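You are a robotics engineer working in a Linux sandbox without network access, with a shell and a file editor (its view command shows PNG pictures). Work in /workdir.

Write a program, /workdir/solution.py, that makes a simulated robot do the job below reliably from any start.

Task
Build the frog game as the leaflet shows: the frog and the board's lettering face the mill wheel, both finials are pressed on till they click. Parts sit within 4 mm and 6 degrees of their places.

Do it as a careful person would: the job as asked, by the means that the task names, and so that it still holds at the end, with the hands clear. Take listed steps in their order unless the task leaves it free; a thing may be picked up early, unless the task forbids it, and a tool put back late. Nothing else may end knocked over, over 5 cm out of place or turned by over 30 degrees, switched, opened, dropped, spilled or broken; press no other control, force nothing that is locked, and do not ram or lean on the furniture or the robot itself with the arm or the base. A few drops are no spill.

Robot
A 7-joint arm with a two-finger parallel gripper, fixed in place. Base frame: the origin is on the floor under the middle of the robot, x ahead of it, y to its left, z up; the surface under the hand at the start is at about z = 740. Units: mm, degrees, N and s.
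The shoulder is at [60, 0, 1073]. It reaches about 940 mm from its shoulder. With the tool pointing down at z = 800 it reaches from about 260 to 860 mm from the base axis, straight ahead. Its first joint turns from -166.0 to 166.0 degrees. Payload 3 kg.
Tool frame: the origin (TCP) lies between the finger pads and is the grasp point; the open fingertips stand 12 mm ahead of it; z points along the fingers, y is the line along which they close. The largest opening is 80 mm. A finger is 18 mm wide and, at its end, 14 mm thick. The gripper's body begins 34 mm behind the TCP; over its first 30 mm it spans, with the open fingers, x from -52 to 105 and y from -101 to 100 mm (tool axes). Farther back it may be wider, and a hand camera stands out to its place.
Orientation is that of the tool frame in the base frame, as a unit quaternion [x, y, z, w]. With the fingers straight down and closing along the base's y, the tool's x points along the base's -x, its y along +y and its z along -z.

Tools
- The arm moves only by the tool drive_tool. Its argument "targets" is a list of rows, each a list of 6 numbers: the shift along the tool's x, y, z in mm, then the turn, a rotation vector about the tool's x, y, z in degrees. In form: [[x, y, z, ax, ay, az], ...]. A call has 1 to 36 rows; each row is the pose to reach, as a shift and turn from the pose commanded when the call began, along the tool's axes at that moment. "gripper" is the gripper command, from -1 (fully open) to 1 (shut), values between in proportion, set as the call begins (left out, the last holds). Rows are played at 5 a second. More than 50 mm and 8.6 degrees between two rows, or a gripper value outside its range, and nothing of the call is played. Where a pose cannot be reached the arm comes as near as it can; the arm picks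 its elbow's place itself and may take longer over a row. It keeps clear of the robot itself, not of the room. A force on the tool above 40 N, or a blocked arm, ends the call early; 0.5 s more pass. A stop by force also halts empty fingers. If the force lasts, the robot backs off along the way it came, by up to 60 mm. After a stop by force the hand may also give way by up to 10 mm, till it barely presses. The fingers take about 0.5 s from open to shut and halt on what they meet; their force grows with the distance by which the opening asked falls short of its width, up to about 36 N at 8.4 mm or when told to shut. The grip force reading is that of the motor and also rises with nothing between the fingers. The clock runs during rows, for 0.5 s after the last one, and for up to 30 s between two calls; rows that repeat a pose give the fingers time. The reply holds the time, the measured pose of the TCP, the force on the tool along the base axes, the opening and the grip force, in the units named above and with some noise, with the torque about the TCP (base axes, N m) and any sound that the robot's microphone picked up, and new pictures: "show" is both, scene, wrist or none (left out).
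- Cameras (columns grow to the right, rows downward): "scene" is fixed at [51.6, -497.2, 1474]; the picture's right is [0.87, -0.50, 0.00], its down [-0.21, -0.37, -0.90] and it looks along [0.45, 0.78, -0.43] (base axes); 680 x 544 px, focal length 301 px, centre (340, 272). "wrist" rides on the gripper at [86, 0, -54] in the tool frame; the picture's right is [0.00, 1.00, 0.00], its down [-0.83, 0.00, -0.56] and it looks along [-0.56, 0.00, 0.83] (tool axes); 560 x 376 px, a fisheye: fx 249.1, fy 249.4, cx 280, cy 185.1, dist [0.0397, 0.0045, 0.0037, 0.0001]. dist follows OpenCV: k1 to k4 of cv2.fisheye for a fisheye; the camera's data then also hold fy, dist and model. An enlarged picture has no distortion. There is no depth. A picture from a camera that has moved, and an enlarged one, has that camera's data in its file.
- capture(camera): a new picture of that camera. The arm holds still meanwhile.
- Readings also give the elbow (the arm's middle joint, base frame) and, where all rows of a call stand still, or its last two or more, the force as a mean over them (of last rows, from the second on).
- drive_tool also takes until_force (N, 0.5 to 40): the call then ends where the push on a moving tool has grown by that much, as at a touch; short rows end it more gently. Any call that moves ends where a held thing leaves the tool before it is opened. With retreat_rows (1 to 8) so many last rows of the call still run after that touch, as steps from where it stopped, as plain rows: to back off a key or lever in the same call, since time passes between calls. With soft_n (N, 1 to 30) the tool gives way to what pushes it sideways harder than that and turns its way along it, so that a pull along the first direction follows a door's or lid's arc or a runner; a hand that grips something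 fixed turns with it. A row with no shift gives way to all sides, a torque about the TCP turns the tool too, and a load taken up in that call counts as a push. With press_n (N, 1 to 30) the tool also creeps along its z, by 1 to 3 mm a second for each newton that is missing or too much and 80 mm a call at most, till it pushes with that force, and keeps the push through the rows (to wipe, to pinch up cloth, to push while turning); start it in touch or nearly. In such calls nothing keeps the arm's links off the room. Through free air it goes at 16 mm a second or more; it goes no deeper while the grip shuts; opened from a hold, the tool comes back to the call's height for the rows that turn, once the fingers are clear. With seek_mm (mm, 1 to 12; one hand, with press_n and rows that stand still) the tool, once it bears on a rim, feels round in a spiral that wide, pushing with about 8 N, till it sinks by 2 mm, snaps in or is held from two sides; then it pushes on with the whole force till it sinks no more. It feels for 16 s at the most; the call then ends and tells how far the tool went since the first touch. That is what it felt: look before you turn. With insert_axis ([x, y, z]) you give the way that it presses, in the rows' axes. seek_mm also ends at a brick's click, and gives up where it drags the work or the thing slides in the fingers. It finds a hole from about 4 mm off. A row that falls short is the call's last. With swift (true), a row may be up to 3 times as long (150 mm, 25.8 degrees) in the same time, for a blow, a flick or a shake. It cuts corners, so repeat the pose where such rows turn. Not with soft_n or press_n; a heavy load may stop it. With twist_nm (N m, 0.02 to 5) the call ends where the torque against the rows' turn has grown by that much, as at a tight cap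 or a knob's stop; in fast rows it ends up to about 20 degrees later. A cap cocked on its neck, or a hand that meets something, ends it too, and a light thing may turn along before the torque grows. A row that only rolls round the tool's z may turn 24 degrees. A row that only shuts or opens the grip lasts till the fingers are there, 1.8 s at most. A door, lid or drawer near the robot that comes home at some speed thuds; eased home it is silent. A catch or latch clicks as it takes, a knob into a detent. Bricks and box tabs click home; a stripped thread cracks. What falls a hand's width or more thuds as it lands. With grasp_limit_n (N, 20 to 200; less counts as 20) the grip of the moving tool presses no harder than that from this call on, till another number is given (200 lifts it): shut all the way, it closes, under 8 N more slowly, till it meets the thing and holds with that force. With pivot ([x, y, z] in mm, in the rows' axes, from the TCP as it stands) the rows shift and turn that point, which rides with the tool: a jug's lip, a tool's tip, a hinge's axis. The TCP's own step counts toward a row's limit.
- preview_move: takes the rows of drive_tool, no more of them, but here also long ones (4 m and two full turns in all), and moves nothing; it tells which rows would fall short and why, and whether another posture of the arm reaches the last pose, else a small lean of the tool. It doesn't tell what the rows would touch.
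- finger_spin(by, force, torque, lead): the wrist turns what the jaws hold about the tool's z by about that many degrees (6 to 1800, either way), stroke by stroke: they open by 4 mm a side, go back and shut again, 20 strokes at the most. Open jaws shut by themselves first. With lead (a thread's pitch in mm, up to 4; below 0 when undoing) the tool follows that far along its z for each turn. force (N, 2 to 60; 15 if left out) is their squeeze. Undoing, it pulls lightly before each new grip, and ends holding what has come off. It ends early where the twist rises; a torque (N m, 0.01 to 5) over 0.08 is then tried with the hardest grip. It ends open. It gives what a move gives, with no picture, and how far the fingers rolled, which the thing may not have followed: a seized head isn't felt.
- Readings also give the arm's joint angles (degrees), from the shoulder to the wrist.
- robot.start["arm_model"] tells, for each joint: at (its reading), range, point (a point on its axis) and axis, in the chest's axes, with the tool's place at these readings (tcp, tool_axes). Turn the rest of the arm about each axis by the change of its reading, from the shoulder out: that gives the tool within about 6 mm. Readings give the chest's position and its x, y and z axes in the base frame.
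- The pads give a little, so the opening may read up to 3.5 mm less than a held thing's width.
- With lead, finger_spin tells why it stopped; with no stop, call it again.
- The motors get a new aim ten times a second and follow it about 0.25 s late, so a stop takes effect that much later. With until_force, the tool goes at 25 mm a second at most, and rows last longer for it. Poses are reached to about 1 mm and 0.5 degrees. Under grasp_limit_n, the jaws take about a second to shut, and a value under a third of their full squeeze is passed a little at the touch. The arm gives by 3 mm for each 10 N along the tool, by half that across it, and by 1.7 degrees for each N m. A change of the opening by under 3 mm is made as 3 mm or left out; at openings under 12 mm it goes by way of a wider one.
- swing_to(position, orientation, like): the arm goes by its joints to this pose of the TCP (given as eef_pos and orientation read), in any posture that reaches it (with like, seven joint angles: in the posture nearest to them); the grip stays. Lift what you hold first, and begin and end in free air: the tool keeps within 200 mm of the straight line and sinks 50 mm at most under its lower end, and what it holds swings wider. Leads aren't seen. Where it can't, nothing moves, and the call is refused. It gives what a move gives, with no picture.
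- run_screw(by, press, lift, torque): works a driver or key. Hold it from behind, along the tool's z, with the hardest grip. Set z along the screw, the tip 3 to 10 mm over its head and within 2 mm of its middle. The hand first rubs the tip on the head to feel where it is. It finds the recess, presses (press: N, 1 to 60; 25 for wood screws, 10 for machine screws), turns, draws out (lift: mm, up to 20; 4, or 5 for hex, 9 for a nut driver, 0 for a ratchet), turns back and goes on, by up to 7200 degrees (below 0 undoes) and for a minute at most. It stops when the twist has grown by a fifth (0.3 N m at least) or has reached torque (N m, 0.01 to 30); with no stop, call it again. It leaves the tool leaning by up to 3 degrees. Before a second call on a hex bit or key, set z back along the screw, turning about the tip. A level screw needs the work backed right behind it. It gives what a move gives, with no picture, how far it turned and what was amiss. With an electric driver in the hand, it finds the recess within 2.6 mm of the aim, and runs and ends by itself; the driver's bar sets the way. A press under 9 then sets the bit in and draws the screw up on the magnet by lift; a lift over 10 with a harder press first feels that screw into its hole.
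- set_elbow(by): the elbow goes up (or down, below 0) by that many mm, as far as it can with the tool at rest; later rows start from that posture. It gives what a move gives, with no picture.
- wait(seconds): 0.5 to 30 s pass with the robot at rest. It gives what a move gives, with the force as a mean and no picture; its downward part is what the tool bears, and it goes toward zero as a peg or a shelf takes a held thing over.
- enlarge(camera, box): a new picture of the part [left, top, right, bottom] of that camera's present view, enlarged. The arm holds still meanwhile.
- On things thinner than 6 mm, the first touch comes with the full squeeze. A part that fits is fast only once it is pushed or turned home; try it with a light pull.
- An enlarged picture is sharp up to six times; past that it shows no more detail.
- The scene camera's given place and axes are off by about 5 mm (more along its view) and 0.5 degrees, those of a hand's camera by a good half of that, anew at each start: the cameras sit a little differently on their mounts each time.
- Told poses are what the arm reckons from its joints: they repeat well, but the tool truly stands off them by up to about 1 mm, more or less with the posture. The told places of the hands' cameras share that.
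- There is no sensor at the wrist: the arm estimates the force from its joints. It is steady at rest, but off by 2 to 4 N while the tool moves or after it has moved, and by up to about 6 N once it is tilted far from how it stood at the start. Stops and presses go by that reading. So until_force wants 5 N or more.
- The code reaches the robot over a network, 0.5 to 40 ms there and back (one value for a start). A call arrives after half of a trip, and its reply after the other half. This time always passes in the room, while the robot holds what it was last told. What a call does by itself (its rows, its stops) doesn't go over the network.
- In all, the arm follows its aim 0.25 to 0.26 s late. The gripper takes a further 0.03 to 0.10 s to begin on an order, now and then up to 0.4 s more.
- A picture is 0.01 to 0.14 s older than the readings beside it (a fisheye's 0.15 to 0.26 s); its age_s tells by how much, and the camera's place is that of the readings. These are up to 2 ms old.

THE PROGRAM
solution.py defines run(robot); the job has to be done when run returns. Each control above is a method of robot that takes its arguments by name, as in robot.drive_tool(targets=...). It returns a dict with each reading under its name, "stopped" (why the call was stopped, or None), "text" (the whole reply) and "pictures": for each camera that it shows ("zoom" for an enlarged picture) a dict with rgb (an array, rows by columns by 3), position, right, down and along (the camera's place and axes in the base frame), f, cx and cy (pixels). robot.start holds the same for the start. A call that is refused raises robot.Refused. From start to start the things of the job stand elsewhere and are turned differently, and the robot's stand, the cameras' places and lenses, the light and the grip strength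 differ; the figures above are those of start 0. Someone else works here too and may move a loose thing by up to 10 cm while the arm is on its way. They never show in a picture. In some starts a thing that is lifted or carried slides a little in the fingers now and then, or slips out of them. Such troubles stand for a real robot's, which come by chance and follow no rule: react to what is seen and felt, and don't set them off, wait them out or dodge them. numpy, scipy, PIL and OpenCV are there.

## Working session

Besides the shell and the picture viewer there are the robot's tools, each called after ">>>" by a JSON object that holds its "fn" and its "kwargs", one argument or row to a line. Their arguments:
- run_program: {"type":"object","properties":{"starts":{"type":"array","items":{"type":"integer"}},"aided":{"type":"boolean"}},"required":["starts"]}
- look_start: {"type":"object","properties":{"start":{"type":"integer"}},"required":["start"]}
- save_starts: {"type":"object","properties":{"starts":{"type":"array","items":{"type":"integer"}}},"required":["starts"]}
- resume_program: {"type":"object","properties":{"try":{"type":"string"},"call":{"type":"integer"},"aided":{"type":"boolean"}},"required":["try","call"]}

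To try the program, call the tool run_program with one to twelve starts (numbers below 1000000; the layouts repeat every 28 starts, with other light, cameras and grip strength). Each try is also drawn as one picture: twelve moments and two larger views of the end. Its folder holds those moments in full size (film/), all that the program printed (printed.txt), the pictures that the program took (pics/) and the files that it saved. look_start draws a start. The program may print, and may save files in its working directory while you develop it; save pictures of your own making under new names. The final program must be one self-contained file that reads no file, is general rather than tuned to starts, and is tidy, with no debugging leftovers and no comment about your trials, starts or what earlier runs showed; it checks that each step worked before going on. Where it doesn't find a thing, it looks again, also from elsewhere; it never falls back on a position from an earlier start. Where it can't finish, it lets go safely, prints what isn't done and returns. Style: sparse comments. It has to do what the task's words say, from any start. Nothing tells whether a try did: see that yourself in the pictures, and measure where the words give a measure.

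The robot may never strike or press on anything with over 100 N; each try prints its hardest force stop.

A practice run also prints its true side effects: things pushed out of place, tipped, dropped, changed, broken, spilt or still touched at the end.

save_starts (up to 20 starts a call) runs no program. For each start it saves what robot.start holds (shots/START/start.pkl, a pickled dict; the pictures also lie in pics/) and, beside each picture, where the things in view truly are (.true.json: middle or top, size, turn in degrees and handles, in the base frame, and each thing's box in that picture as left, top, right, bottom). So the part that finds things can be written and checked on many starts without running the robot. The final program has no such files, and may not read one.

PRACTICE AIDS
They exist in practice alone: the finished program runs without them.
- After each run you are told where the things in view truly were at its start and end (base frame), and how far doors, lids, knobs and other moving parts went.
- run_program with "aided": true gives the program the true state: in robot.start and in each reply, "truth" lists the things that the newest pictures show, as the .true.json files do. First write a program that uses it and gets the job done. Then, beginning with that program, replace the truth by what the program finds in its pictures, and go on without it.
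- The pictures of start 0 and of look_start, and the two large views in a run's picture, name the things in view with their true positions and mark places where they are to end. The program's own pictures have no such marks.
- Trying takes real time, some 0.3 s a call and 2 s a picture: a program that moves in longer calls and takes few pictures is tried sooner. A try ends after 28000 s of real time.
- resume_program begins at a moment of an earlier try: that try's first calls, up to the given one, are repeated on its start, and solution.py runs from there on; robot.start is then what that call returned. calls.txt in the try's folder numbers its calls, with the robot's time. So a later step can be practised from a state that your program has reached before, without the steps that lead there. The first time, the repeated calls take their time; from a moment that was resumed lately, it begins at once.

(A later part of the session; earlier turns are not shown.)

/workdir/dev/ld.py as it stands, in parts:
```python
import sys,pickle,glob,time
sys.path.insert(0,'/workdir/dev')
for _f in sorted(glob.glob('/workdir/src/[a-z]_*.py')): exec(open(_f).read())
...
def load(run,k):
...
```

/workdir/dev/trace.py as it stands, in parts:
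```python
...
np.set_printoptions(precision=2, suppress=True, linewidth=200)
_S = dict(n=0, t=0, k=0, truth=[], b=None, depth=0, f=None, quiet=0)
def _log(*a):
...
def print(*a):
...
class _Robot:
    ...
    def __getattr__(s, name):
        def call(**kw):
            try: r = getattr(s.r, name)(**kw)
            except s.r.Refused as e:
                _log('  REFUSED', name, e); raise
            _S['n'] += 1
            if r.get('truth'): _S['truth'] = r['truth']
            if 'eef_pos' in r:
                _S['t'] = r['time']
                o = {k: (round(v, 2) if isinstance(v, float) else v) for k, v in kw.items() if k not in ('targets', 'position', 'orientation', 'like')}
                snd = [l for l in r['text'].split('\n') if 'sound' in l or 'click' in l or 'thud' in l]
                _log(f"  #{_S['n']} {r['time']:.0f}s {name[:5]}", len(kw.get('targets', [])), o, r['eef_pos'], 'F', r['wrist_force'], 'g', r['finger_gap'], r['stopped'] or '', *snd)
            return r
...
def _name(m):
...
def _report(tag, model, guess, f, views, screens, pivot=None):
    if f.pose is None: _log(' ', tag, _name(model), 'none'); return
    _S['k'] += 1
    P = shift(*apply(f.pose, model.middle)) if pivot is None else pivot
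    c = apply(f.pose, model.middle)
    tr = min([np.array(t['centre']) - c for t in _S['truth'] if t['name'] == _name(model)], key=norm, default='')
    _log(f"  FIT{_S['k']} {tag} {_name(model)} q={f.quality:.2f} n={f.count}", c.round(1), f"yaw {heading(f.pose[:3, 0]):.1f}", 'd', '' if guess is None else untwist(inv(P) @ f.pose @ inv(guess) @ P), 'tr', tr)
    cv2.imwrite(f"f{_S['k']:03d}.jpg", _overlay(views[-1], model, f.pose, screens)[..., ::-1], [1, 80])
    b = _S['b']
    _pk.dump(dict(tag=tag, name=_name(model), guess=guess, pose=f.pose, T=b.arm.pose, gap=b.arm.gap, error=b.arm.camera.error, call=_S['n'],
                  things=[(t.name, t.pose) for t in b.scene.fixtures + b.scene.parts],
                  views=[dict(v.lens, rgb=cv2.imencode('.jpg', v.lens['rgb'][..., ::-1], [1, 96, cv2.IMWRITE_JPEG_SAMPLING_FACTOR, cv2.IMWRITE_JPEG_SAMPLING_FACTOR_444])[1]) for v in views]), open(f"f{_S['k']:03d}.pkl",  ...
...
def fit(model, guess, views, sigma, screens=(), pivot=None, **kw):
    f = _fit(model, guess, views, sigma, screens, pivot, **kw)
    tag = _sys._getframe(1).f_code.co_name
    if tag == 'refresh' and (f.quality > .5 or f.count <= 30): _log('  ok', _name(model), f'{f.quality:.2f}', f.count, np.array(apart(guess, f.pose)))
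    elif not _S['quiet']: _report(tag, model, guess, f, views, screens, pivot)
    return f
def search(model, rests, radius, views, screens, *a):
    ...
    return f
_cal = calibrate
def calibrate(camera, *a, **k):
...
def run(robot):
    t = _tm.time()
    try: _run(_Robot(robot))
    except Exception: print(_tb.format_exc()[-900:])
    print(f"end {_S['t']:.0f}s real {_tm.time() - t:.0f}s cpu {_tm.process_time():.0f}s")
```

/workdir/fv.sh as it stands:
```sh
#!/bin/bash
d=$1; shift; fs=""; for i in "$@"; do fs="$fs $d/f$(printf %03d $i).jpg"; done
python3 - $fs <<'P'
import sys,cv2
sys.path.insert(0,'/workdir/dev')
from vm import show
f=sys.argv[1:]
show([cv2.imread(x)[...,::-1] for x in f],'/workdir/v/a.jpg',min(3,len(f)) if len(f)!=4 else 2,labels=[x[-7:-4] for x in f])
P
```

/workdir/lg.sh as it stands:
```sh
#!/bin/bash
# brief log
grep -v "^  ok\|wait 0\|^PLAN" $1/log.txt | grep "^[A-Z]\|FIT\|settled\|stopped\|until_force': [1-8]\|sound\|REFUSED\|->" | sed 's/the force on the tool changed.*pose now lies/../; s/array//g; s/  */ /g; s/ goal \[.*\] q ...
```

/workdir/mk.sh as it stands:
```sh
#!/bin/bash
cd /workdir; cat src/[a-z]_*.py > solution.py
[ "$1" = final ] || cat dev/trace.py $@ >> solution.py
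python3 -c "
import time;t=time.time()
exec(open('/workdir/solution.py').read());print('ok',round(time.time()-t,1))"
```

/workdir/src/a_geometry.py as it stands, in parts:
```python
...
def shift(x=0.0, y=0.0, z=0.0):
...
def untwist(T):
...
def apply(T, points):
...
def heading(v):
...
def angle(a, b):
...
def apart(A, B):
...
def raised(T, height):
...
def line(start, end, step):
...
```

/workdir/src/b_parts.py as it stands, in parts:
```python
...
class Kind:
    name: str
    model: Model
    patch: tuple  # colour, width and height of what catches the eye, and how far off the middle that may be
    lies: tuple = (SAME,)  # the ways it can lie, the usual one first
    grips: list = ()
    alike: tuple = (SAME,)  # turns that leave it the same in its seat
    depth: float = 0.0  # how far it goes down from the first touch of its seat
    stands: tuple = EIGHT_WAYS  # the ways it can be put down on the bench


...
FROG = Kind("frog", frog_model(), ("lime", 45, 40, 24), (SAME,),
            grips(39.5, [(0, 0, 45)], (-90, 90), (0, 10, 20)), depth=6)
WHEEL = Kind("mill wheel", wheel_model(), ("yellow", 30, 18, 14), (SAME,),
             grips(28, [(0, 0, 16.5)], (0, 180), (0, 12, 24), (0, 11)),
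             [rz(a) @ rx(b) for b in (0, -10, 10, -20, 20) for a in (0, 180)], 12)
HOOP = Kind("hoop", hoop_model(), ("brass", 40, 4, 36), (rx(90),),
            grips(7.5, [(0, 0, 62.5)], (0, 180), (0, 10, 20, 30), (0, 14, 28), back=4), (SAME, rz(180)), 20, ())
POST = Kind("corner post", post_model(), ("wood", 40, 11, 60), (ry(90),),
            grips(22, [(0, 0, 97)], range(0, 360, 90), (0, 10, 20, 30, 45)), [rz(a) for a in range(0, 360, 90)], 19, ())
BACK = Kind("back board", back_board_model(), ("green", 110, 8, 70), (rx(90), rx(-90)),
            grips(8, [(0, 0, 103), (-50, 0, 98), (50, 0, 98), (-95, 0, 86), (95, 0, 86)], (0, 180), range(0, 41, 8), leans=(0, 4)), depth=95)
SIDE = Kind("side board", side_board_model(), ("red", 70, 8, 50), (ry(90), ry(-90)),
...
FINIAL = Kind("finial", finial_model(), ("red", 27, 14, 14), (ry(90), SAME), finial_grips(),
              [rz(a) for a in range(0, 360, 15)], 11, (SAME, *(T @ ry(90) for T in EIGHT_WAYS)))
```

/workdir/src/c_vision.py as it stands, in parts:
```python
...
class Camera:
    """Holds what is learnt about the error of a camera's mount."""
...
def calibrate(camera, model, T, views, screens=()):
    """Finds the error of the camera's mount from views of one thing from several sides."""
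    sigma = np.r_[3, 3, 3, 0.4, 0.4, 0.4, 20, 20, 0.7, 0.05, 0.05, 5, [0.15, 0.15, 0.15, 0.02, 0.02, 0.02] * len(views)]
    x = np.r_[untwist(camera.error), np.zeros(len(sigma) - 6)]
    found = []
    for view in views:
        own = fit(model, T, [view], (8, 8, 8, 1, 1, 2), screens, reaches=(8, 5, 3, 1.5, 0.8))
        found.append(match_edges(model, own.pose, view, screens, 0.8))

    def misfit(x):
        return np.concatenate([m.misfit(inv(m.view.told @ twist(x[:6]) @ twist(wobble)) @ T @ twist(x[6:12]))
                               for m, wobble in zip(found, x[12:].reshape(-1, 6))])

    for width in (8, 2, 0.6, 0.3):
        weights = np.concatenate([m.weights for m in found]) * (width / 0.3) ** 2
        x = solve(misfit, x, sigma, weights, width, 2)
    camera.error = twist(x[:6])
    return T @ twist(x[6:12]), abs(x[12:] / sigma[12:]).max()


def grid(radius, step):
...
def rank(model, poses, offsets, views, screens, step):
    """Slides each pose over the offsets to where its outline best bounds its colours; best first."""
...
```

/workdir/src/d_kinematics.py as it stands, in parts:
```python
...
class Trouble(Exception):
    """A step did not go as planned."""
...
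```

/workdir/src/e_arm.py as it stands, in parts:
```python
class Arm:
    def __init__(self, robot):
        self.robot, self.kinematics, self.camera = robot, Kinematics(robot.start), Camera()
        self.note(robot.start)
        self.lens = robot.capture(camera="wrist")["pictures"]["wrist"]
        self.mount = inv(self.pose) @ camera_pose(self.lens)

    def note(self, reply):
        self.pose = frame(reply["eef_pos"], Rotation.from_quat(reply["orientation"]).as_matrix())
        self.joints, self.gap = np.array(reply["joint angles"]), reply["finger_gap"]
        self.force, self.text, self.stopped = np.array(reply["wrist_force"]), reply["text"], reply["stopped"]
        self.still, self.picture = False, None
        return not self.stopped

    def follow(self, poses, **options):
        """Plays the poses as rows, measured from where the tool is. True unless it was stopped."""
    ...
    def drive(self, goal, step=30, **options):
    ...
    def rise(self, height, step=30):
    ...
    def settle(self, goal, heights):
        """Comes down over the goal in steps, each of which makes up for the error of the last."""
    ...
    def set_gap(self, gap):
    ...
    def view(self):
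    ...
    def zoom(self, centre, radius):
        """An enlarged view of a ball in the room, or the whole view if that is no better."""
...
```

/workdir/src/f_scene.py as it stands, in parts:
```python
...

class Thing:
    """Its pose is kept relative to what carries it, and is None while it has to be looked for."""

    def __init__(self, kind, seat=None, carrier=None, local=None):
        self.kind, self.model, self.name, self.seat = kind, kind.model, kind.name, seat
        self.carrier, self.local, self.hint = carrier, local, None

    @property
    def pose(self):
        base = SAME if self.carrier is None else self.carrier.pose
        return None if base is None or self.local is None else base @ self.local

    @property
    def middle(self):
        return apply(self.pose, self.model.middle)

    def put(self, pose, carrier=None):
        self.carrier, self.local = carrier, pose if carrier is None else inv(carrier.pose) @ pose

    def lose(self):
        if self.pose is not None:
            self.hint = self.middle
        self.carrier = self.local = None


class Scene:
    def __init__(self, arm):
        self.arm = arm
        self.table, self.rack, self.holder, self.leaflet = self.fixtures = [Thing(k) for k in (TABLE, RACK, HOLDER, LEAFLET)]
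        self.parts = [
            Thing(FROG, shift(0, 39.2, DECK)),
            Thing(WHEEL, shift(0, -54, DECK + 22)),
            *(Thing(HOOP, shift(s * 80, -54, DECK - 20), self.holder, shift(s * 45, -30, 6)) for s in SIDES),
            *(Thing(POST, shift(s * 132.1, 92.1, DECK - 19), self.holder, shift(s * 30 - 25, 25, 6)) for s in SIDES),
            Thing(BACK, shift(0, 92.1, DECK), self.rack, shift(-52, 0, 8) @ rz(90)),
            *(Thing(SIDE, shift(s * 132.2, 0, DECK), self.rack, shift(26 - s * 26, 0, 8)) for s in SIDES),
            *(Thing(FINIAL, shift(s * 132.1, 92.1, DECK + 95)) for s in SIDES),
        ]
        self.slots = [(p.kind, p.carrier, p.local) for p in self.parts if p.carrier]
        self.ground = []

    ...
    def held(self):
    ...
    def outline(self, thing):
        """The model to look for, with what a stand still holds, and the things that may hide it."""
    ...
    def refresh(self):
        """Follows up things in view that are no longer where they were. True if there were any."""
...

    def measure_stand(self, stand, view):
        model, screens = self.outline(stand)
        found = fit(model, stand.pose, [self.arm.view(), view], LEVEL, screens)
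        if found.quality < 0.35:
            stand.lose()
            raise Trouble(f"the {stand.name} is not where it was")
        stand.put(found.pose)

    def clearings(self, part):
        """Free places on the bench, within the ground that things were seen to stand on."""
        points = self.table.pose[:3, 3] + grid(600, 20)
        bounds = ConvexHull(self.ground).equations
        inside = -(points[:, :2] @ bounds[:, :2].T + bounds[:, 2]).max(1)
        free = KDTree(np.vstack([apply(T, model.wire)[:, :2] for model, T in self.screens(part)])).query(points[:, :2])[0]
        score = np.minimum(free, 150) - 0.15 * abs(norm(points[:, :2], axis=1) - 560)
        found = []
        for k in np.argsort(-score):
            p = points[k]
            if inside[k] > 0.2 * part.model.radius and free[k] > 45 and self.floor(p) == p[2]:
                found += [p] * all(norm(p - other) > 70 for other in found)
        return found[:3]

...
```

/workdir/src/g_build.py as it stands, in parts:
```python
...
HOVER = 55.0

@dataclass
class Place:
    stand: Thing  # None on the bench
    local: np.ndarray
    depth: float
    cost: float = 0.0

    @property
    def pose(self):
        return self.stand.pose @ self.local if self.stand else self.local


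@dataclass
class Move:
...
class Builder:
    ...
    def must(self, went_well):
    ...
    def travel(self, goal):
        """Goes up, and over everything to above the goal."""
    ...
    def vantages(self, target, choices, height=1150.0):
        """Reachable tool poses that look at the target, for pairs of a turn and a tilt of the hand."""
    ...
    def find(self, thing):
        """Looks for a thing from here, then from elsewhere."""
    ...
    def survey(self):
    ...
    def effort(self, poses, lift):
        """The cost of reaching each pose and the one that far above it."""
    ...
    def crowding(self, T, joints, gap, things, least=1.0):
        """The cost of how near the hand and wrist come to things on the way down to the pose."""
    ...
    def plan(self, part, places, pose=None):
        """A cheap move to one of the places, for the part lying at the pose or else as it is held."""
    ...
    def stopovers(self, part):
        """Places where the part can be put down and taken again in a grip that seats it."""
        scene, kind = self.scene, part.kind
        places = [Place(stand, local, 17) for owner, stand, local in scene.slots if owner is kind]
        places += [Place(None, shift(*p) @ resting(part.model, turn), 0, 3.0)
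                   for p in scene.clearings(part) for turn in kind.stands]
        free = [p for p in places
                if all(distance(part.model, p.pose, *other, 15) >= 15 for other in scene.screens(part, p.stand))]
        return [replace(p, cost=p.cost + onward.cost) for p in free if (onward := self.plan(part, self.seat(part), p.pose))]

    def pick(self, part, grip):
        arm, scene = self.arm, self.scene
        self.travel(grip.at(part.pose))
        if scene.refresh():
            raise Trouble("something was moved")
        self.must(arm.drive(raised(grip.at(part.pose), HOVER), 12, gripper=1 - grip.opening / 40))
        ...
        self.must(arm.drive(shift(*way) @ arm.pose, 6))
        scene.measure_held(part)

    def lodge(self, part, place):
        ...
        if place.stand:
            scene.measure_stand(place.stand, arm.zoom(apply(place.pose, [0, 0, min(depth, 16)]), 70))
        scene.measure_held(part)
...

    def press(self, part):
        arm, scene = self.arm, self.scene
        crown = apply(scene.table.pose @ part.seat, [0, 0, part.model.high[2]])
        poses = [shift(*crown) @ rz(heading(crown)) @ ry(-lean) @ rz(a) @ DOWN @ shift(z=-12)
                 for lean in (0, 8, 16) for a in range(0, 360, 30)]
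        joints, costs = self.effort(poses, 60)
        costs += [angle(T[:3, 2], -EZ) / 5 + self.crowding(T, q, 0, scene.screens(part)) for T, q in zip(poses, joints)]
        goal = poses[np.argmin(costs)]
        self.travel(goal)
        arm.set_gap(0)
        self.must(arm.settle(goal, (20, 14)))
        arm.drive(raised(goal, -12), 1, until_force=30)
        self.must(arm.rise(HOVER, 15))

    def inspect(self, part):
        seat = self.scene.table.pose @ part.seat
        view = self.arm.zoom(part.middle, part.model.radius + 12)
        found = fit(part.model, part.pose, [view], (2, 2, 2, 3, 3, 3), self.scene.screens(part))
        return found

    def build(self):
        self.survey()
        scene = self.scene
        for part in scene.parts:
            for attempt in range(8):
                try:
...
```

View /workdir/v/a.jpg

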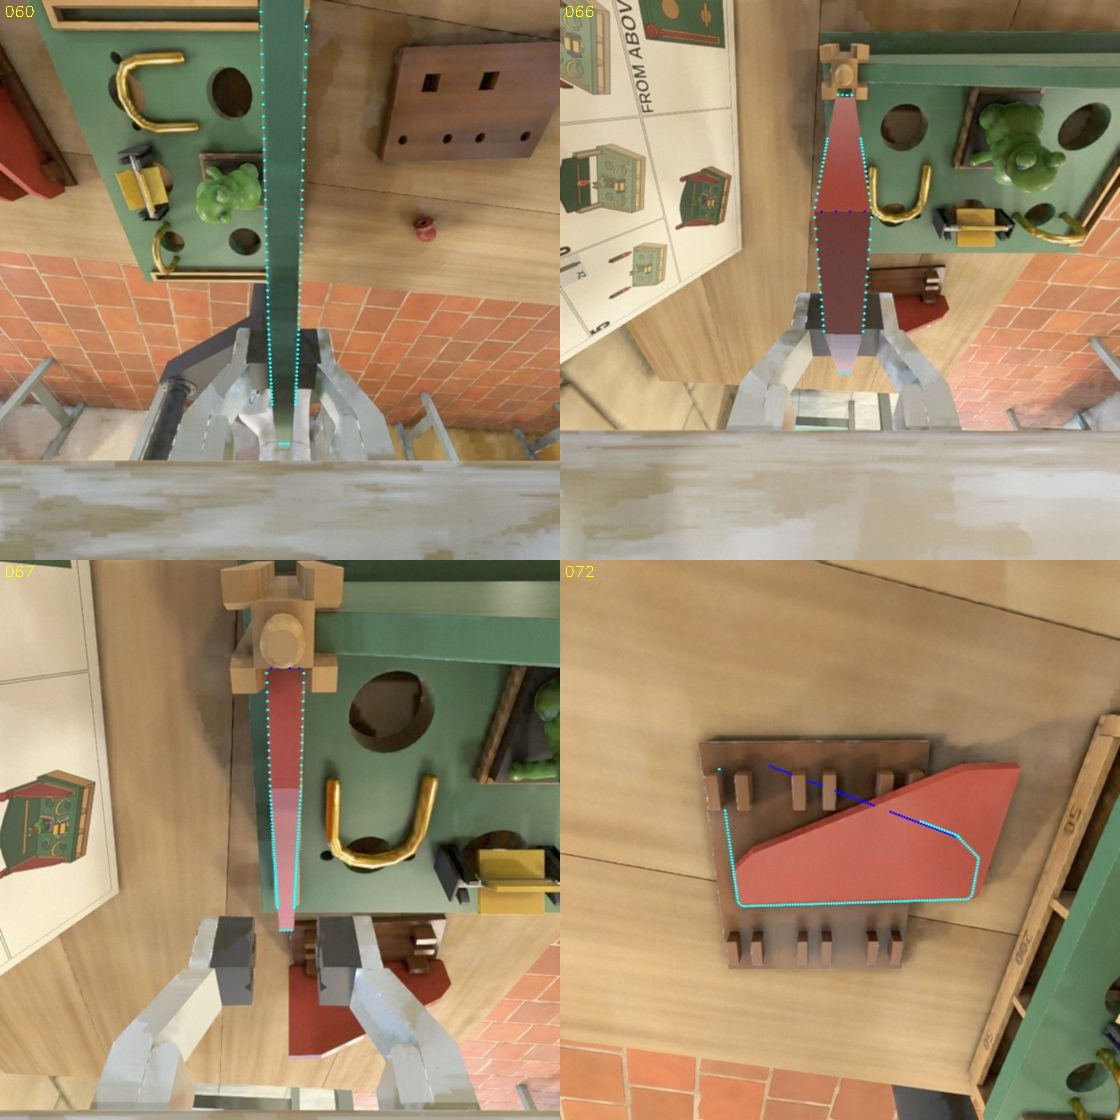

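```bash
cd /workdir && cat > dev/ed.py <<'E'
import re,glob
def _f(k): return glob.glob(f'/workdir/src/{k}_*.py')[0] if len(k)==1 else '/workdir/'+k
def rep(k,a,b,n=1):
    s=open(_f(k)).read()
    assert s.count(a)==n or (n==0 and a in s),(k,a,s.count(a))
    open(_f(k),'w').write(s.replace(a,b))
def fn(k,name,text):
    """replace a def (top level or method) by text"""
    s=open(_f(k)).read()
    ms=list(re.finditer(r'^( *)def '+name+r'\(',s,re.M));assert len(ms)==1,(name,len(ms))
    m=ms[0];ind=len(m[1])
    e=re.compile(r'\n+ {0,%d}[^ \n]'%ind).search(s,m.end())
    end=e.start() if e else len(s.rstrip('\n'))
    start=m.start()
    if not text.strip(): start=len(s[:start].rstrip('\n'))
    open(_f(k),'w').write(s[:start]+text.strip('\n')+s[end:])
E
cat > /tmp/e.py <<'E'
import sys;sys.path.insert(0,'/workdir/dev')
from ed import *
rep('e','''        self.note(robot.start)
''','''        self.clicks = 0
        self.note(robot.start)
''')
rep('e','''        self.force, self.text, self.stopped = np.array(reply["wrist_force"]), reply["text"], reply["stopped"]
''','''        self.push, self.stopped = reply["wrist_force"][2], reply["stopped"]
        self.clicks += any(sound in str(reply.get("heard")) for sound in ("snap", "click"))
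''')
rep('f','''        self.kind, self.model, self.name, self.seat = kind, kind.model, kind.name, seat
        self.carrier, self.local, self.hint = carrier, local, None
''','''        self.kind, self.model, self.name, self.seat = kind, kind.model, kind.name, seat
        self.carrier, self.local, self.hint, self.clicked = carrier, local, None, False

    @property
    def seated(self):
        return self.carrier is self.seat.stand

    @property
    def done(self):
        return self.seated and (self.clicked or self.kind is not FINIAL)
''')
rep('f','''class Thing:''','''@dataclass
class Place:
    stand: "Thing"  # None on the bench
    local: np.ndarray
    depth: float  # how far a part goes down from the first touch
    cost: float = 0.0

    @property
    def pose(self):
        return self.stand.pose @ self.local if self.stand else self.local


class Thing:''')
s=open('/workdir/src/g_build.py').read();a=s.index('@dataclass\nclass Place');b=s.index('@dataclass\nclass Move')
open('/workdir/src/g_build.py','w').write(s[:a]+s[b:])
s=open('/workdir/src/f_scene.py').read();a=s.index('        self.parts = [');b=s.index('        self.ground = []')
open('/workdir/src/f_scene.py','w').write(s[:a]+'''
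        def seat(x, y, z, depth):
            return Place(self.table, shift(x, y, DECK + z), depth)

        posts = [Thing(POST, seat(s * 132.1, 92.1, -19, 19), self.holder, shift(s * 30 - 25, 25, 6)) for s in SIDES]
        self.parts = [
            Thing(FROG, seat(0, 39.2, 0, 6)),
            Thing(WHEEL, seat(0, -54, 22, 12)),
            *(Thing(HOOP, seat(s * 80, -54, -20, 20), self.holder, shift(s * 45, -30, 6)) for s in SIDES),
            *posts,
            Thing(BACK, seat(0, 92.1, 0, 95), self.rack, shift(-52, 0, 8) @ rz(90)),
            *(Thing(SIDE, seat(s * 132.2, 0, 0, 95), self.rack, shift(26 - s * 26, 0, 8)) for s in SIDES),
            *(Thing(FINIAL, Place(post, shift(z=115), 10)) for post in posts),
        ]
        self.slots = [(p.kind, Place(p.carrier, p.local, 17)) for p in self.parts if p.carrier]
'''+s[b:])
rep('b','''    depth: float = 0.0  # how far it goes down from the first touch of its seat
''','')
rep('b',', depth=6)',')');rep('b','for a in (0, 180)], 12)','for a in (0, 180)])');rep('b','(SAME, rz(180)), 20, ())','(SAME, rz(180)), ())')
rep('b','90)], 19, ())','90)], ())');rep('b',', depth=95)',')',2);rep('b','15)], 11, (','15)], (')
fn('f','measure_held','''
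    def measure_held(self, part, doubt=False):
        """Sees how the part sits between the fingers, where it may have slid or turned."""
        hand, model, screens = self.arm.pose, part.model, self.screens(part)
        views = [self.arm.zoom(part.middle, model.radius + 10)]
        firm = (2, 1, 2, 6, 6, 6) if part.kind in (FROG, WHEEL, FINIAL) else (0.5, 0.5, 0.3, 0.4, 0.6, 0.5)
        kept = fit(model, part.pose, views, firm, screens, hand)
        rolls = range(-24, 25, 6) if part.kind is HOOP else (0,)
        slid = [raised(hand @ ry(a) @ rx(b) @ part.local, -sunk)
                for a in (0, -5, 5, -11, 11, -18, 18, -27, 27, -40, 40) for b in rolls for sunk in (-4, 0, 4, 9)]
        guesses = [part.pose] + [T for _, T in rank(model, slid, np.zeros((1, 3)), views, screens, 3)[:4]]
        pivot = shift(*hand[:3, 3]) @ rz(heading(hand[:3, 1]) - 90)
        loose = np.maximum(firm, (1, 0.5, 4, 6 if part.kind is HOOP else 0, 6, 0))
        best = max((fit(model, T, views, loose, screens, pivot) for T in guesses), key=lambda f: f.merit)
        part.put((best if best.merit > (1.05 if doubt else 1.2) * kept.merit else kept).pose, self.arm)
''')
fn('f','measure_stand','''
    def measure_stand(self, stand, view):
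        model, screens = self.outline(stand)
        sigma = (1, 1, 0.2, 1, 1, 1.5) if stand.kind is POST else LEVEL
        found = fit(model, stand.pose, [self.arm.view(), view], sigma, screens, stand.pose)
        if found.quality < 0.35 and found.merit < 0.3:
            (stand.carrier or stand).lose()
            raise Trouble(f"the {stand.name} is not where it was")
        stand.put(found.pose, stand.carrier)

    def confirm(self, part):
        """Whether the part is seen to sit in its seat."""
        seat, screens = part.seat.pose, self.screens(part)
        views = [self.arm.zoom(part.middle, part.model.radius + 12)]
        spins = [rx(a) for a in range(0, 90, 15)] if part.kind is WHEEL else [SAME]
        found, spin = max(((fit(part.model, seat @ spin, views, (1, 1, 1, 3, 3, 3), screens), spin) for spin in spins),
                          key=lambda item: item[0].quality)
        off = norm(apply(found.pose, part.model.middle) - apply(seat, part.model.middle))
        axes = {"mill wheel": [0], "finial": [2]}.get(part.name, [0, 2])
        return found.quality > 0.42 and off < 3.5 and all(angle(found.pose[:3, k], seat[:3, k]) < 5 for k in axes)
''')
rep('f','''        found, spin = max(((fit(part.model, seat @ spin, views, (1, 1, 1, 3, 3, 3), screens), spin) for spin in spins),
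                          key=lambda item: item[0].quality)
''','''        found = max((fit(part.model, seat @ spin, views, (1, 1, 1, 3, 3, 3), screens) for spin in spins), key=lambda f: f.quality)
''')
fn('g','seat','')
rep('g','[Place(stand, local, 17) for owner, stand, local in scene.slots if owner is kind]','[place for owner, place in scene.slots if owner is kind]')
rep('g','self.plan(part, self.seat(part), p.pose)','self.plan(part, [part.seat], p.pose)')
fn('g','lodge','''
    def lower(self, aim, depth):
        """Lines up over a place and goes down till the part bears on something."""
        arm = self.arm
        if arm.settle(aim, depth + np.array([9, 5.5, 2.5])):
            way = [arm.pose]
            for height, step in ((max(depth - 5, 1), 1), (np.clip(depth - 5, 1, 12), 5), (-3, 1.5)):
                way += line(way[-1], raised(aim, height), step)
            arm.follow(way[1:], until_force=7)
        self.must(True)

    def lodge(self, part, place):
        arm, scene, depth, clicks = self.arm, self.scene, place.depth, self.arm.clicks
        self.travel(place.pose @ inv(part.local))
        if scene.refresh():
            raise Trouble("something was moved")
        before = part.local
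        scene.measure_held(part)
        if apart(before, part.local)[1] > 8:
            raise Trouble("it turned in the fingers")
        self.must(arm.drive(raised(place.pose @ inv(part.local), depth + 16), 12))
        if place.stand:
            scene.measure_stand(place.stand, arm.zoom(apply(place.pose, [0, 0, min(depth - 20, 0)]), 70))
        for offset in sorted(grid(2.7, 1.3), key=norm):
            self.lower(shift(*offset) @ place.pose @ inv(part.local), depth)
            short = part.pose[2, 3] - place.pose[2, 3] > 3
            scene.measure_held(part, short)
            off, turned = apart(place.pose, part.pose)
            if off < 4 and turned < 8:
                break
            self.must(arm.rise(place.pose[2, 3] + depth + 14 - part.pose[2, 3], 8))
        else:
            raise Trouble("it doesn't go into its place")
        arm.set_gap(arm.gap + 10)
        part.put(part.seat.pose if place.stand is part.seat.stand else place.pose, place.stand)
        part.clicked = arm.clicks > clicks
        self.must(arm.follow([arm.pose @ shift(z=-8)] + line(arm.pose @ shift(z=-8), raised(arm.pose, HOVER), 15)))
''')
fn('g','press','''
    def press(self, part):
        """Pushes a finial down with the shut fingertips till it clicks."""
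        arm, scene, clicks = self.arm, self.scene, self.arm.clicks
        crown = apply(part.pose, [0, 0, 34])
        poses = [shift(*crown) @ rz(heading(crown)) @ ry(-lean) @ rz(a) @ DOWN @ shift(z=-12)
                 for lean in (0, 8, 16) for a in range(0, 360, 30)]
        joints, costs = self.effort(poses, 60)
        costs += [angle(T[:3, 2], -EZ) / 5 + self.crowding(T, q, 0, scene.screens(part)) for T, q in zip(poses, joints)]
        touch = inv(part.pose) @ poses[np.argmin(costs)]
        self.travel(part.pose @ touch)
        if scene.refresh():
            raise Trouble("something was moved")
        arm.set_gap(0)
        self.must(arm.settle(part.pose @ touch, (20, 12)))
        rest = arm.push
        arm.drive(raised(part.pose @ touch, -5), 2, until_force=12)
        for _ in range(12):
            if arm.clicks > clicks or arm.push - rest > 30 or not arm.rise(-2.5, 1.5):
                break
        part.clicked = arm.clicks > clicks
        self.must(arm.rise(HOVER + 10, 10))
        if not part.clicked:
            raise Trouble("it did not click")
''')
fn('g','inspect','''
    def inspect(self, parts, here):
        """Makes sure that parts sit in their seats, looking from other sides at those in doubt."""
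        scene, table = self.scene, self.scene.table
        doubtful = [part for part in parts if not (here and scene.confirm(part))]
        front = heading(table.pose[:3, 1]) - heading(table.middle - self.kinematics.shoulder)
        for turn in (0, 70, -70, 140, -140):
            if doubtful:
                target = np.mean([part.middle for part in doubtful], axis=0)
                for T in self.vantages(target, [(front + turn + a, tilt) for a in (0, 25, -25) for tilt in (0, 12, -12)], 1130)[:1]:
                    self.travel(T)
                    scene.refresh()
                    scene.measure_stand(table, self.arm.zoom(table.middle, 190))
                    doubtful = [part for part in doubtful if not scene.confirm(part)]
        for part in doubtful:
            print(f"{part.name}: it is not in its place")
            part.lose()
        return not doubtful
''')
fn('g','build','''
    def advance(self, part):
        """Takes the next step toward seating the part."""
        scene = self.scene
        for thing in scene.fixtures + [part]:
            if thing.pose is None:
                self.find(thing)
        if part.seated:
            return self.press(part)
        pose = None if part is scene.held() else part.pose
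        move = self.plan(part, [part.seat], pose) or self.plan(part, self.stopovers(part), pose)
        if move is None:
            raise Trouble("there is no way to move it")
        if pose is not None:
            return self.pick(part, move.grip)
        self.lodge(part, move.place)
        if part.seated:
            self.inspect([part], here=True)

    def install(self, part):
        troubles = 0
        while not part.done and troubles < 4:
            try:
                self.advance(part)
            except Trouble as trouble:
                print(f"{part.name}: {trouble}")
                troubles += 1

    def build(self):
        self.survey()
        scene = self.scene
        for part in scene.parts:
            self.install(part)
            if scene.held() or (part.kind is POST and not part.done):
                return
        self.inspect([part for part in scene.parts if part.done], here=False)
        print([part.name for part in scene.parts if not part.done])
''')
rep('dev/trace.py',"snd = [l for l in r['text'].split('\\n') if 'sound' in l or 'click' in l or 'thud' in l]","snd = ['sound', r['heard']] if 'heard' in r else []")
rep('dev/trace.py',"""    tr = min([np.array(t['centre']) - c for t in _S['truth'] if t['name'] == _name(model)], key=norm, default='')
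""","""    tr = min([t for t in _S['truth'] if t['name'] == _name(model)], key=lambda t: norm(t['centre'] - c), default='')
    if tr: tr = f"{(tr['centre'] - c).round(1)} {tr['yaw']:.0f}/{tr.get('tilt')}"
""")
rep('dev/trace.py','''q={f.quality:.2f} n={f.count}", c.round(1), f"yaw {heading(f.pose[:3, 0]):.1f}"''','''q={f.quality:.2f}/{f.merit:.2f} n={f.count}", c.round(), f"{heading(f.pose[:3, 0]):.0f}/{angle(f.pose[:3, 2], EZ):.0f}"''')
rep('dev/trace.py',"untwist(inv(P) @ f.pose @ inv(guess) @ P), 'tr'","untwist(inv(P) @ f.pose @ inv(guess) @ P).round(1), 'tr'")
rep('dev/trace.py',"    if tag == 'refresh' and","    _S['fits'].append((f, views, screens))\n    if tag == 'refresh' and")
rep('dev/trace.py',"quiet=0)","quiet=0, fits=[])")
rep('dev/trace.py',"_cal = calibrate","""def _multi(name):
    fn = getattr(Scene, name)
    def w(self, part, *a):
        g = part.pose; _S['fits'] = []; _S['quiet'] += 1
        try: r = fn(self, part, *a)
        finally: _S['quiet'] -= 1
        F = _S['fits']
        f = max(F, key=lambda f: f[0].quality) if name == 'confirm' else min(F, key=lambda f: sum(apart(f[0].pose, part.pose)))
        _report(name, part.model, g, *f, None if name == 'confirm' else self.arm.pose)
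        if name == 'confirm' and not r: _log('UNCONFIRMED')
        if name != 'confirm' and f is not F[0]: _log(f'SLID from {F[0][0].merit:.2f}')
        return r
    setattr(Scene, name, w)
_multi('confirm'); _multi('measure_held')
_cal = calibrate""")
E
python3 /tmp/e.py && ./mk.sh && cat > dev/res.py <<'E'
import sys,re,glob
for d in sys.argv[1:]:
    L=open(d+'/log.txt').read().split('\n')
    out=[];cur=None
    for l in L:
        if l.startswith('LODGE'): out.append([l[6:8],0,''])
        elif out and "'until_force': 7" in l: out[-1][1]+=1
        elif out and l.startswith('SLID'): out[-1][2]+='s'
        elif out and l.startswith('UNCONF'): out[-1][2]+='u'
    print(d.split('/')[-1],' '.join(f'{a}{b}{c}' for a,b,c in out))
    for l in open(d+'/printed.txt'): print('    ',l.rstrip()[:170])
E
```

```text
[0] ok 1.0
```

>>> {"fn": "run_program", "kwargs": {
  "starts": [3,4],
  "aided": true
}}

```text
start 3: the program ran to its end; ended at 27 s after 18 calls; force stops 0; side effects: none; picture: runs/012_start3/film.png
truly, at the start (base frame, mm): game table middle [464.0, 463.0, 791.0], turned 130.0 degrees; corner post middle [674.0, 353.0, 808.0], turned -47.0 degrees; hoop middle [640.0, 308.0, 779.0], turned -47.0 degrees; corner post middle [715.0, 309.0, 808.0], turned -47.0 degrees; hoop middle [702.0, 242.0, 779.0], turned -47.0 degrees; back board middle [187.0, 725.0, 807.0], turned 47.0 degrees; side board middle [225.0, 689.0, 794.0], turned -43.0 degrees; side board middle [263.0, 653.0, 794.0], turned -43.0 degrees; frog middle [751.0, 132.0, 777.0], turned -70.0 degrees; mill wheel middle [787.0, 426.0, 754.0], turned -10.0 degrees; finial middle [488.0, 182.0, 754.0], turned -1.0 degrees; finial middle [589.0, 255.0, 754.0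], turned -47.0 degrees
truly, at the end (base frame, mm): game table middle [464.0, 463.0, 791.0], turned 130.0 degrees; corner post middle [674.0, 353.0, 808.0], turned -47.0 degrees; hoop middle [640.0, 308.0, 779.0], turned -47.0 degrees; corner post middle [715.0, 309.0, 808.0], turned -47.0 degrees; hoop middle [702.0, 242.0, 779.0], turned -47.0 degrees; back board middle [187.0, 725.0, 807.0], turned 47.0 degrees; side board middle [225.0, 689.0, 794.0], turned -43.0 degrees; side board middle [263.0, 653.0, 794.0], turned -43.0 degrees; frog middle [751.0, 132.0, 777.0], turned -70.0 degrees; mill wheel middle [787.0, 426.0, 754.0], turned -10.0 degrees; finial middle [488.0, 182.0, 754.0], turned -1.0 degrees; finial middle [589.0, 255.0, 754.0], turned -47.0 degrees; leaflet middle [600.0, 687.0, 873.0], turned -49.0 degrees; post holder middle [693.0, 296.0, 751.0], turned -47.0 degrees
[18] Traceback (most recent call last):
  File "solution.py", line 1382, in run
    try: _run(_Robot(robot))
         ~~~~^^^^^^^^^^^^^^^
  File "solution.py", line 1285, in run
    Builder(robot).build()
    ~~~~~~~~~~~~~~~~~~~~^^
  File "solution.py", line 1370, in w
    r = fn(self, *a, **k)
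  File "solution.py", line 1274, in build
    self.survey()
    ~~~~~~~~~~~^^
  File "solution.py", line 1370, in w
    r = fn(self, *a, **k)
  File "solution.py", line 1084, in survey
    self.calibrate()
    ~~~~~~~~~~~~~~^^
  File "solution.py", line 1078, in calibrate
    raise Trouble("the views of the game table don't agree")
<run_path>.Trouble: the views of the game table don't agree

[18] end 27s real 19s cpu 3s

start 4: the program ran to its end; ended at 40 s after 24 calls; force stops 0; side effects: none; picture: runs/012_start4/film.png
truly, at the start (base frame, mm): game table middle [297.0, 618.0, 791.0], turned 139.0 degrees; corner post middle [514.0, 499.0, 808.0], turned -20.0 degrees; hoop middle [504.0, 444.0, 779.0], turned -20.0 degrees; corner post middle [570.0, 479.0, 808.0], turned -20.0 degrees; hoop middle [588.0, 413.0, 779.0], turned -20.0 degrees; back board middle [30.0, 825.0, 807.0], turned 40.0 degrees; side board middle [64.0, 785.0, 794.0], turned -50.0 degrees; side board middle [97.0, 746.0, 794.0], turned -50.0 degrees; frog middle [352.0, 372.0, 777.0], turned 138.0 degrees; mill wheel middle [331.0, 296.0, 754.0], turned -43.0 degrees; finial middle [504.0, 314.0, 754.0], turned 152.0 degrees; finial middle [416.0, 227.0, 754.0], turned 120.0 degrees; post holder middle [557.0, 457.0, 751.0], turned -20.0 degrees
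truly, at the end (base frame, mm): game table middle [297.0, 618.0, 791.0], turned 139.0 degrees; corner post middle [514.0, 499.0, 808.0], turned -20.0 degrees; hoop middle [504.0, 444.0, 779.0], turned -20.0 degrees; corner post middle [570.0, 479.0, 808.0], turned -20.0 degrees; hoop middle [588.0, 413.0, 779.0], turned -20.0 degrees; back board middle [30.0, 825.0, 807.0], turned 40.0 degrees; side board middle [64.0, 785.0, 794.0], turned -50.0 degrees; side board middle [97.0, 746.0, 794.0], turned -50.0 degrees; frog middle [352.0, 372.0, 777.0], turned 138.0 degrees; mill wheel middle [331.0, 296.0, 754.0], turned -43.0 degrees; finial middle [504.0, 314.0, 754.0], turned 152.0 degrees; finial middle [416.0, 227.0, 754.0], turned 120.0 degrees; leaflet middle [489.0, 838.0, 873.0], turned -49.0 degrees; board rack middle [64.0, 785.0, 753.0], turned -50.0 degrees; post holder middle [557.0, 457.0, 751.0], turned -20.0 degrees
[24] Traceback (most recent call last):
  File "solution.py", line 1382, in run
    try: _run(_Robot(robot))
         ~~~~^^^^^^^^^^^^^^^
  File "solution.py", line 1285, in run
    Builder(robot).build()
    ~~~~~~~~~~~~~~~~~~~~^^
  File "solution.py", line 1370, in w
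    r = fn(self, *a, **k)
  File "solution.py", line 1274, in build
    self.survey()
    ~~~~~~~~~~~^^
  File "solution.py", line 1370, in w
    r = fn(self, *a, **k)
  File "solution.py", line 1084, in survey
    self.calibrate()
    ~~~~~~~~~~~~~~^^
  File "solution.py", line 1078, in calibrate
    raise Trouble("the views of the game table don't agree")
<run_path>.Trouble: the views of the game table don't agree

[24] end 40s real 31s cpu 9s
```

```bash
cd /workdir && ./lg.sh runs/012_start3 | head -12; ./lg.sh runs/012_start4 | head -16;  ./fv.sh runs/012_start3 1 2 3
```

```text
BUILD
SURVEY
FIND game table
 FIT1 search game table q=0.71/0.47 n=1129 [468. 459. 792.] 129/0 d tr [-4.1 3.7 -0.8] 130/0
 FIT2 calibrate game table q=0.46/0.32 n=1069 [473. 460. 791.] 129/0 d [ 5.2 0.6 -0.3 0.3 -0. -0. ] tr [-9.3 3.1 -0.5] 130/0
 FIT3 calibrate game table q=0.43/0.34 n=1026 [467. 456. 790.] 129/0 d [-0.6 -3.4 -1.6 -0. -0.1 -0. ] tr [-3.5 7.1 0.8] 130/0
 FIT4 calibrate game table q=0.88/0.59 n=1073 [463. 459. 791.] 129/0 d [-5.2 -0.6 -0.7 0.2 -0.3 -0. ] tr [ 1.1 4.3 -0.1] 130/0
 FIT5 calibrate game table q=0.91/0.65 n=1127 [470. 463. 792.] 129/0 d [2.3 4.1 0.5 0.2 0.1 0. ] tr [-6.4 -0.4 -1.3] 130/0
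 FIT6 calibrate game table q=0.92/0.69 n=1058 [471. 463. 790.] 129/0 d [ 2.4 3.5 -1.3 0.2 -0.2 -0.1] tr [-6.5 0.2 0.5] 130/0
CAL [ 1.69 -0.69 2.84 0.38 0.02 -0.44] [467.96 460.89 736.01] 11.630543635270056
PRINT Traceback (most recent call last):
PRINT end 27s real 19s cpu 3s
BUILD
SURVEY
FIND game table
 FIT1 search game table q=0.22/0.11 n=701 [447. 563. 791.] 143/0 d tr [-150.4 54.8 0. ] 139/0
 FIT2 search game table q=0.17/0.08 n=981 [587. 345. 791.] 24/0 d tr [-290.2 272.9 -0. ] 139/0
 FIT3 search game table q=0.41/0.24 n=691 [323. 653. 791.] -41/0 d tr [-25.6 -35.1 -0. ] 139/0
 FIT4 search game table q=0.26/0.16 n=502 [227. 539. 791.] 141/0 d tr [69.5 79.4 -0. ] 139/0
 FIT5 search game table q=0.15/0.07 n=1056 [634. 360. 791.] 21/0 d tr [-337. 258.4 -0. ] 139/0
 FIT6 search game table q=0.67/0.39 n=906 [303. 612. 791.] 139/0 d tr [-6. 6.2 0.4] 139/0
 FIT7 calibrate game table q=0.75/0.45 n=1074 [299. 614. 786.] 139/1 d [-4.3 1.9 -4.5 -0.1 -0.5 0.2] tr [-1.7 4.4 4.9] 139/0
 FIT8 calibrate game table q=0.88/0.62 n=1022 [302. 620. 787.] 139/0 d [-0.7 8.3 -3.8 0. -0.3 0.1] tr [-5.3 -2. 4.2] 139/0
 FIT9 calibrate game table q=0.34/0.24 n=1080 [308. 614. 785.] 139/0 d [ 5.1 2. -5.9 0.4 0.2 0.3] tr [-11.1 4.3 6.3] 139/0
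 FIT10 calibrate game table q=0.31/0.22 n=1123 [298. 606. 794.] 139/2 d [-4.5 -5.3 3.6 -1.8 1.4 -0. ] tr [-1.4 11.6 -2.9] 139/0
 FIT11 calibrate game table q=0.41/0.31 n=1035 [303. 608. 787.] 139/0 d [-0.1 -3.7 -4. -0.1 0.4 0.1] tr [-5.9 9.9 4.4] 139/0
CAL [ 3.68 4.64 -12.51 -0.4 -0.5 0.56] [301.54 613.08 748.79] 6.100237735367902
PRINT Traceback (most recent call last):
```

View /workdir/v/a.jpg

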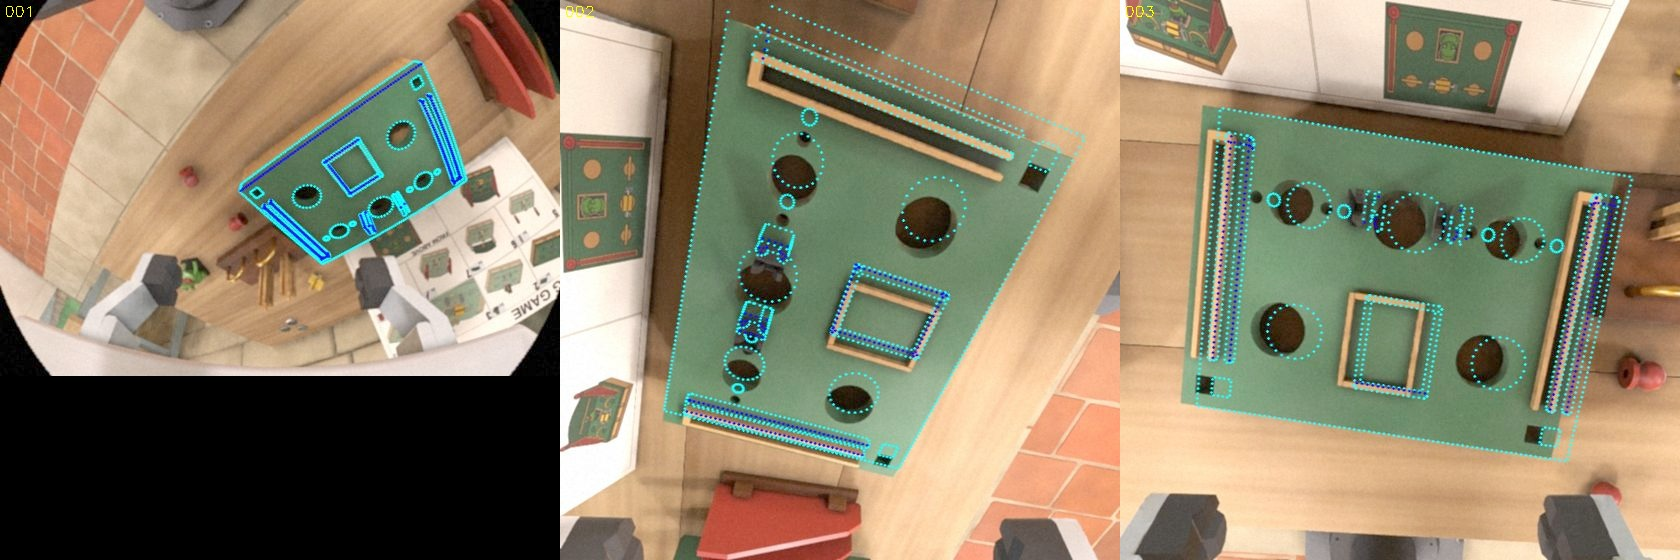

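```bash
cd /workdir && ./fv.sh runs/012_start4 1 4 6
```

```text
(no output)
```

View /workdir/v/a.jpg

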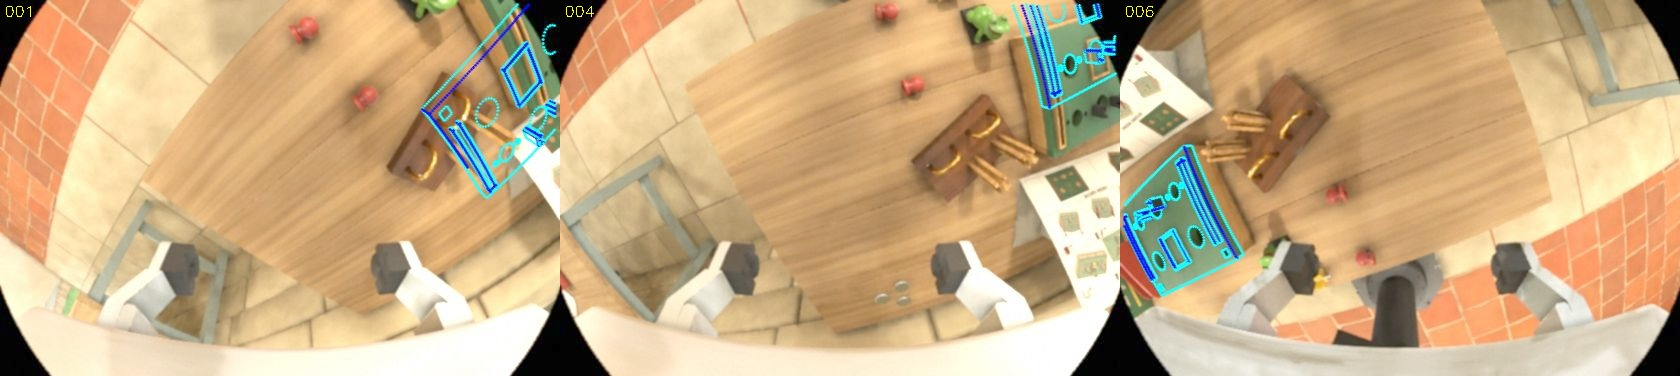

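```bash
cd /workdir && cat > /tmp/e.py <<'E'
import sys;sys.path.insert(0,'/workdir/dev')
from ed import *
rep('c','''        own = fit(model, T, [view], (8, 8, 8, 1, 1, 2), screens, reaches=(8, 5, 3, 1.5, 0.8))
''','''        rough = rank(model, [raised(T, h) for h in (-6, 0, 6)], grid(25, 2), [view], screens, 2)[0][1]
        own = fit(model, rough, [view], (8, 8, 8, 1, 1, 2), screens)
''')
rep('dev/trace.py',"_tb.format_exc()[-900:]","_tb.format_exc()[-500:]")
E
python3 /tmp/e.py && ./mk.sh && cat > dev/t1.py <<'E'
from ld import *
for r,k0 in(('012_start3',2),('012_start4',7)):
    D=[load(r,k) for k in range(k0,k0+5)];cam=Camera();V=[d['views'][0] for d in D]
    for v in V: v.camera=cam
    p,s=calibrate(cam,TABLE.model,D[0]['guess'],V);print(p[:3,3],s,untwist(cam.error))
E
cd dev; python3 t1.py
```

```text
[0] ok 0.8
[464.87 464.28 740.83] 0.8391945134093048 [ 5.42 -1.8  -2.07  0.07 -0.01 -0.31]
[297.59 617.93 739.88] 0.5967006889816159 [-2.24  2.42 -3.71 -0.3  -0.21 -0.18]
```

>>> {"fn": "run_program", "kwargs": {
  "starts": [3,4],
  "aided": true
}}

```text
start 3: the program ran to its end; ended at 535 s after 428 calls; force stops 0; side effects: none; picture: runs/013_start3/film.png
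truly, at the start (base frame, mm): game table middle [464.0, 463.0, 791.0], turned 130.0 degrees; corner post middle [674.0, 353.0, 808.0], turned -47.0 degrees; hoop middle [640.0, 308.0, 779.0], turned -47.0 degrees; corner post middle [715.0, 309.0, 808.0], turned -47.0 degrees; hoop middle [702.0, 242.0, 779.0], turned -47.0 degrees; back board middle [187.0, 725.0, 807.0], turned 47.0 degrees; side board middle [225.0, 689.0, 794.0], turned -43.0 degrees; side board middle [263.0, 653.0, 794.0], turned -43.0 degrees; frog middle [751.0, 132.0, 777.0], turned -70.0 degrees; mill wheel middle [787.0, 426.0, 754.0], turned -10.0 degrees; finial middle [488.0, 182.0, 754.0], turned -1.0 degrees; finial middle [589.0, 255.0, 754.0], turned -47.0 degrees
truly, at the end (base frame, mm): game table middle [464.0, 463.0, 791.0], turned 130.0 degrees; corner post middle [477.0, 303.0, 853.0], turned 130.0 degrees; hoop middle [557.0, 436.0, 823.0], turned 130.0 degrees; corner post middle [309.0, 507.0, 853.0], turned 129.0 degrees; hoop middle [455.0, 559.0, 823.0], turned 130.0 degrees; back board middle [394.0, 404.0, 869.0], turned 129.0 degrees; side board middle [381.0, 566.0, 856.0], turned 129.0 degrees; side board middle [549.0, 362.0, 856.0], turned 130.0 degrees; frog middle [434.0, 438.0, 847.0], turned 129.0 degrees; mill wheel middle [787.0, 426.0, 754.0], turned -10.0 degrees; finial middle [477.0, 303.0, 923.0], turned -124.0 degrees; finial middle [309.0, 507.0, 923.0], turned 68.0 degrees; leaflet middle [600.0, 687.0, 873.0], turned -49.0 degrees; post holder middle [693.0, 296.0, 751.0], turned -47.0 degrees
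[58] mill wheel: there is no way to move it
[58] mill wheel: there is no way to move it
[58] mill wheel: there is no way to move it
[58] mill wheel: there is no way to move it
[428] ['mill wheel']
[428] end 534s real 613s cpu 69s

start 4: the program ran to its end; ended at 583 s after 479 calls; force stops 0; side effects: none; picture: runs/013_start4/film.png
truly, at the start (base frame, mm): game table middle [297.0, 618.0, 791.0], turned 139.0 degrees; corner post middle [514.0, 499.0, 808.0], turned -20.0 degrees; hoop middle [504.0, 444.0, 779.0], turned -20.0 degrees; corner post middle [570.0, 479.0, 808.0], turned -20.0 degrees; hoop middle [588.0, 413.0, 779.0], turned -20.0 degrees; back board middle [30.0, 825.0, 807.0], turned 40.0 degrees; side board middle [64.0, 785.0, 794.0], turned -50.0 degrees; side board middle [97.0, 746.0, 794.0], turned -50.0 degrees; frog middle [352.0, 372.0, 777.0], turned 138.0 degrees; mill wheel middle [331.0, 296.0, 754.0], turned -43.0 degrees; finial middle [504.0, 314.0, 754.0], turned 152.0 degrees; finial middle [416.0, 227.0, 754.0], turned 120.0 degrees; post holder middle [557.0, 457.0, 751.0], turned -20.0 degrees
truly, at the end (base frame, mm): game table middle [297.0, 618.0, 791.0], turned 139.0 degrees; corner post middle [337.0, 462.0, 853.0], turned -131.0 degrees; hoop middle [394.0, 606.0, 823.0], turned -41.0 degrees; corner post middle [137.0, 634.0, 853.0], turned 139.0 degrees; hoop middle [272.0, 711.0, 823.0], turned 140.0 degrees; back board middle [238.0, 548.0, 869.0], turned 139.0 degrees; side board middle [198.0, 705.0, 856.0], turned 139.0 degrees; side board middle [398.0, 532.0, 856.0], turned 139.0 degrees; frog middle [272.0, 588.0, 847.0], turned 140.0 degrees; mill wheel middle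 [333.0, 658.0, 833.0], turned 139.0 degrees; finial middle [337.0, 462.0, 923.0], turned -41.0 degrees; finial middle [137.0, 634.0, 923.0], turned -67.0 degrees; leaflet middle [489.0, 838.0, 873.0], turned -49.0 degrees; board rack middle [64.0, 786.0, 753.0], turned -49.0 degrees; post holder middle [557.0, 457.0, 751.0], turned -20.0 degrees
[407] finial: something was moved
[478] []
[478] end 582s real 680s cpu 66s
```

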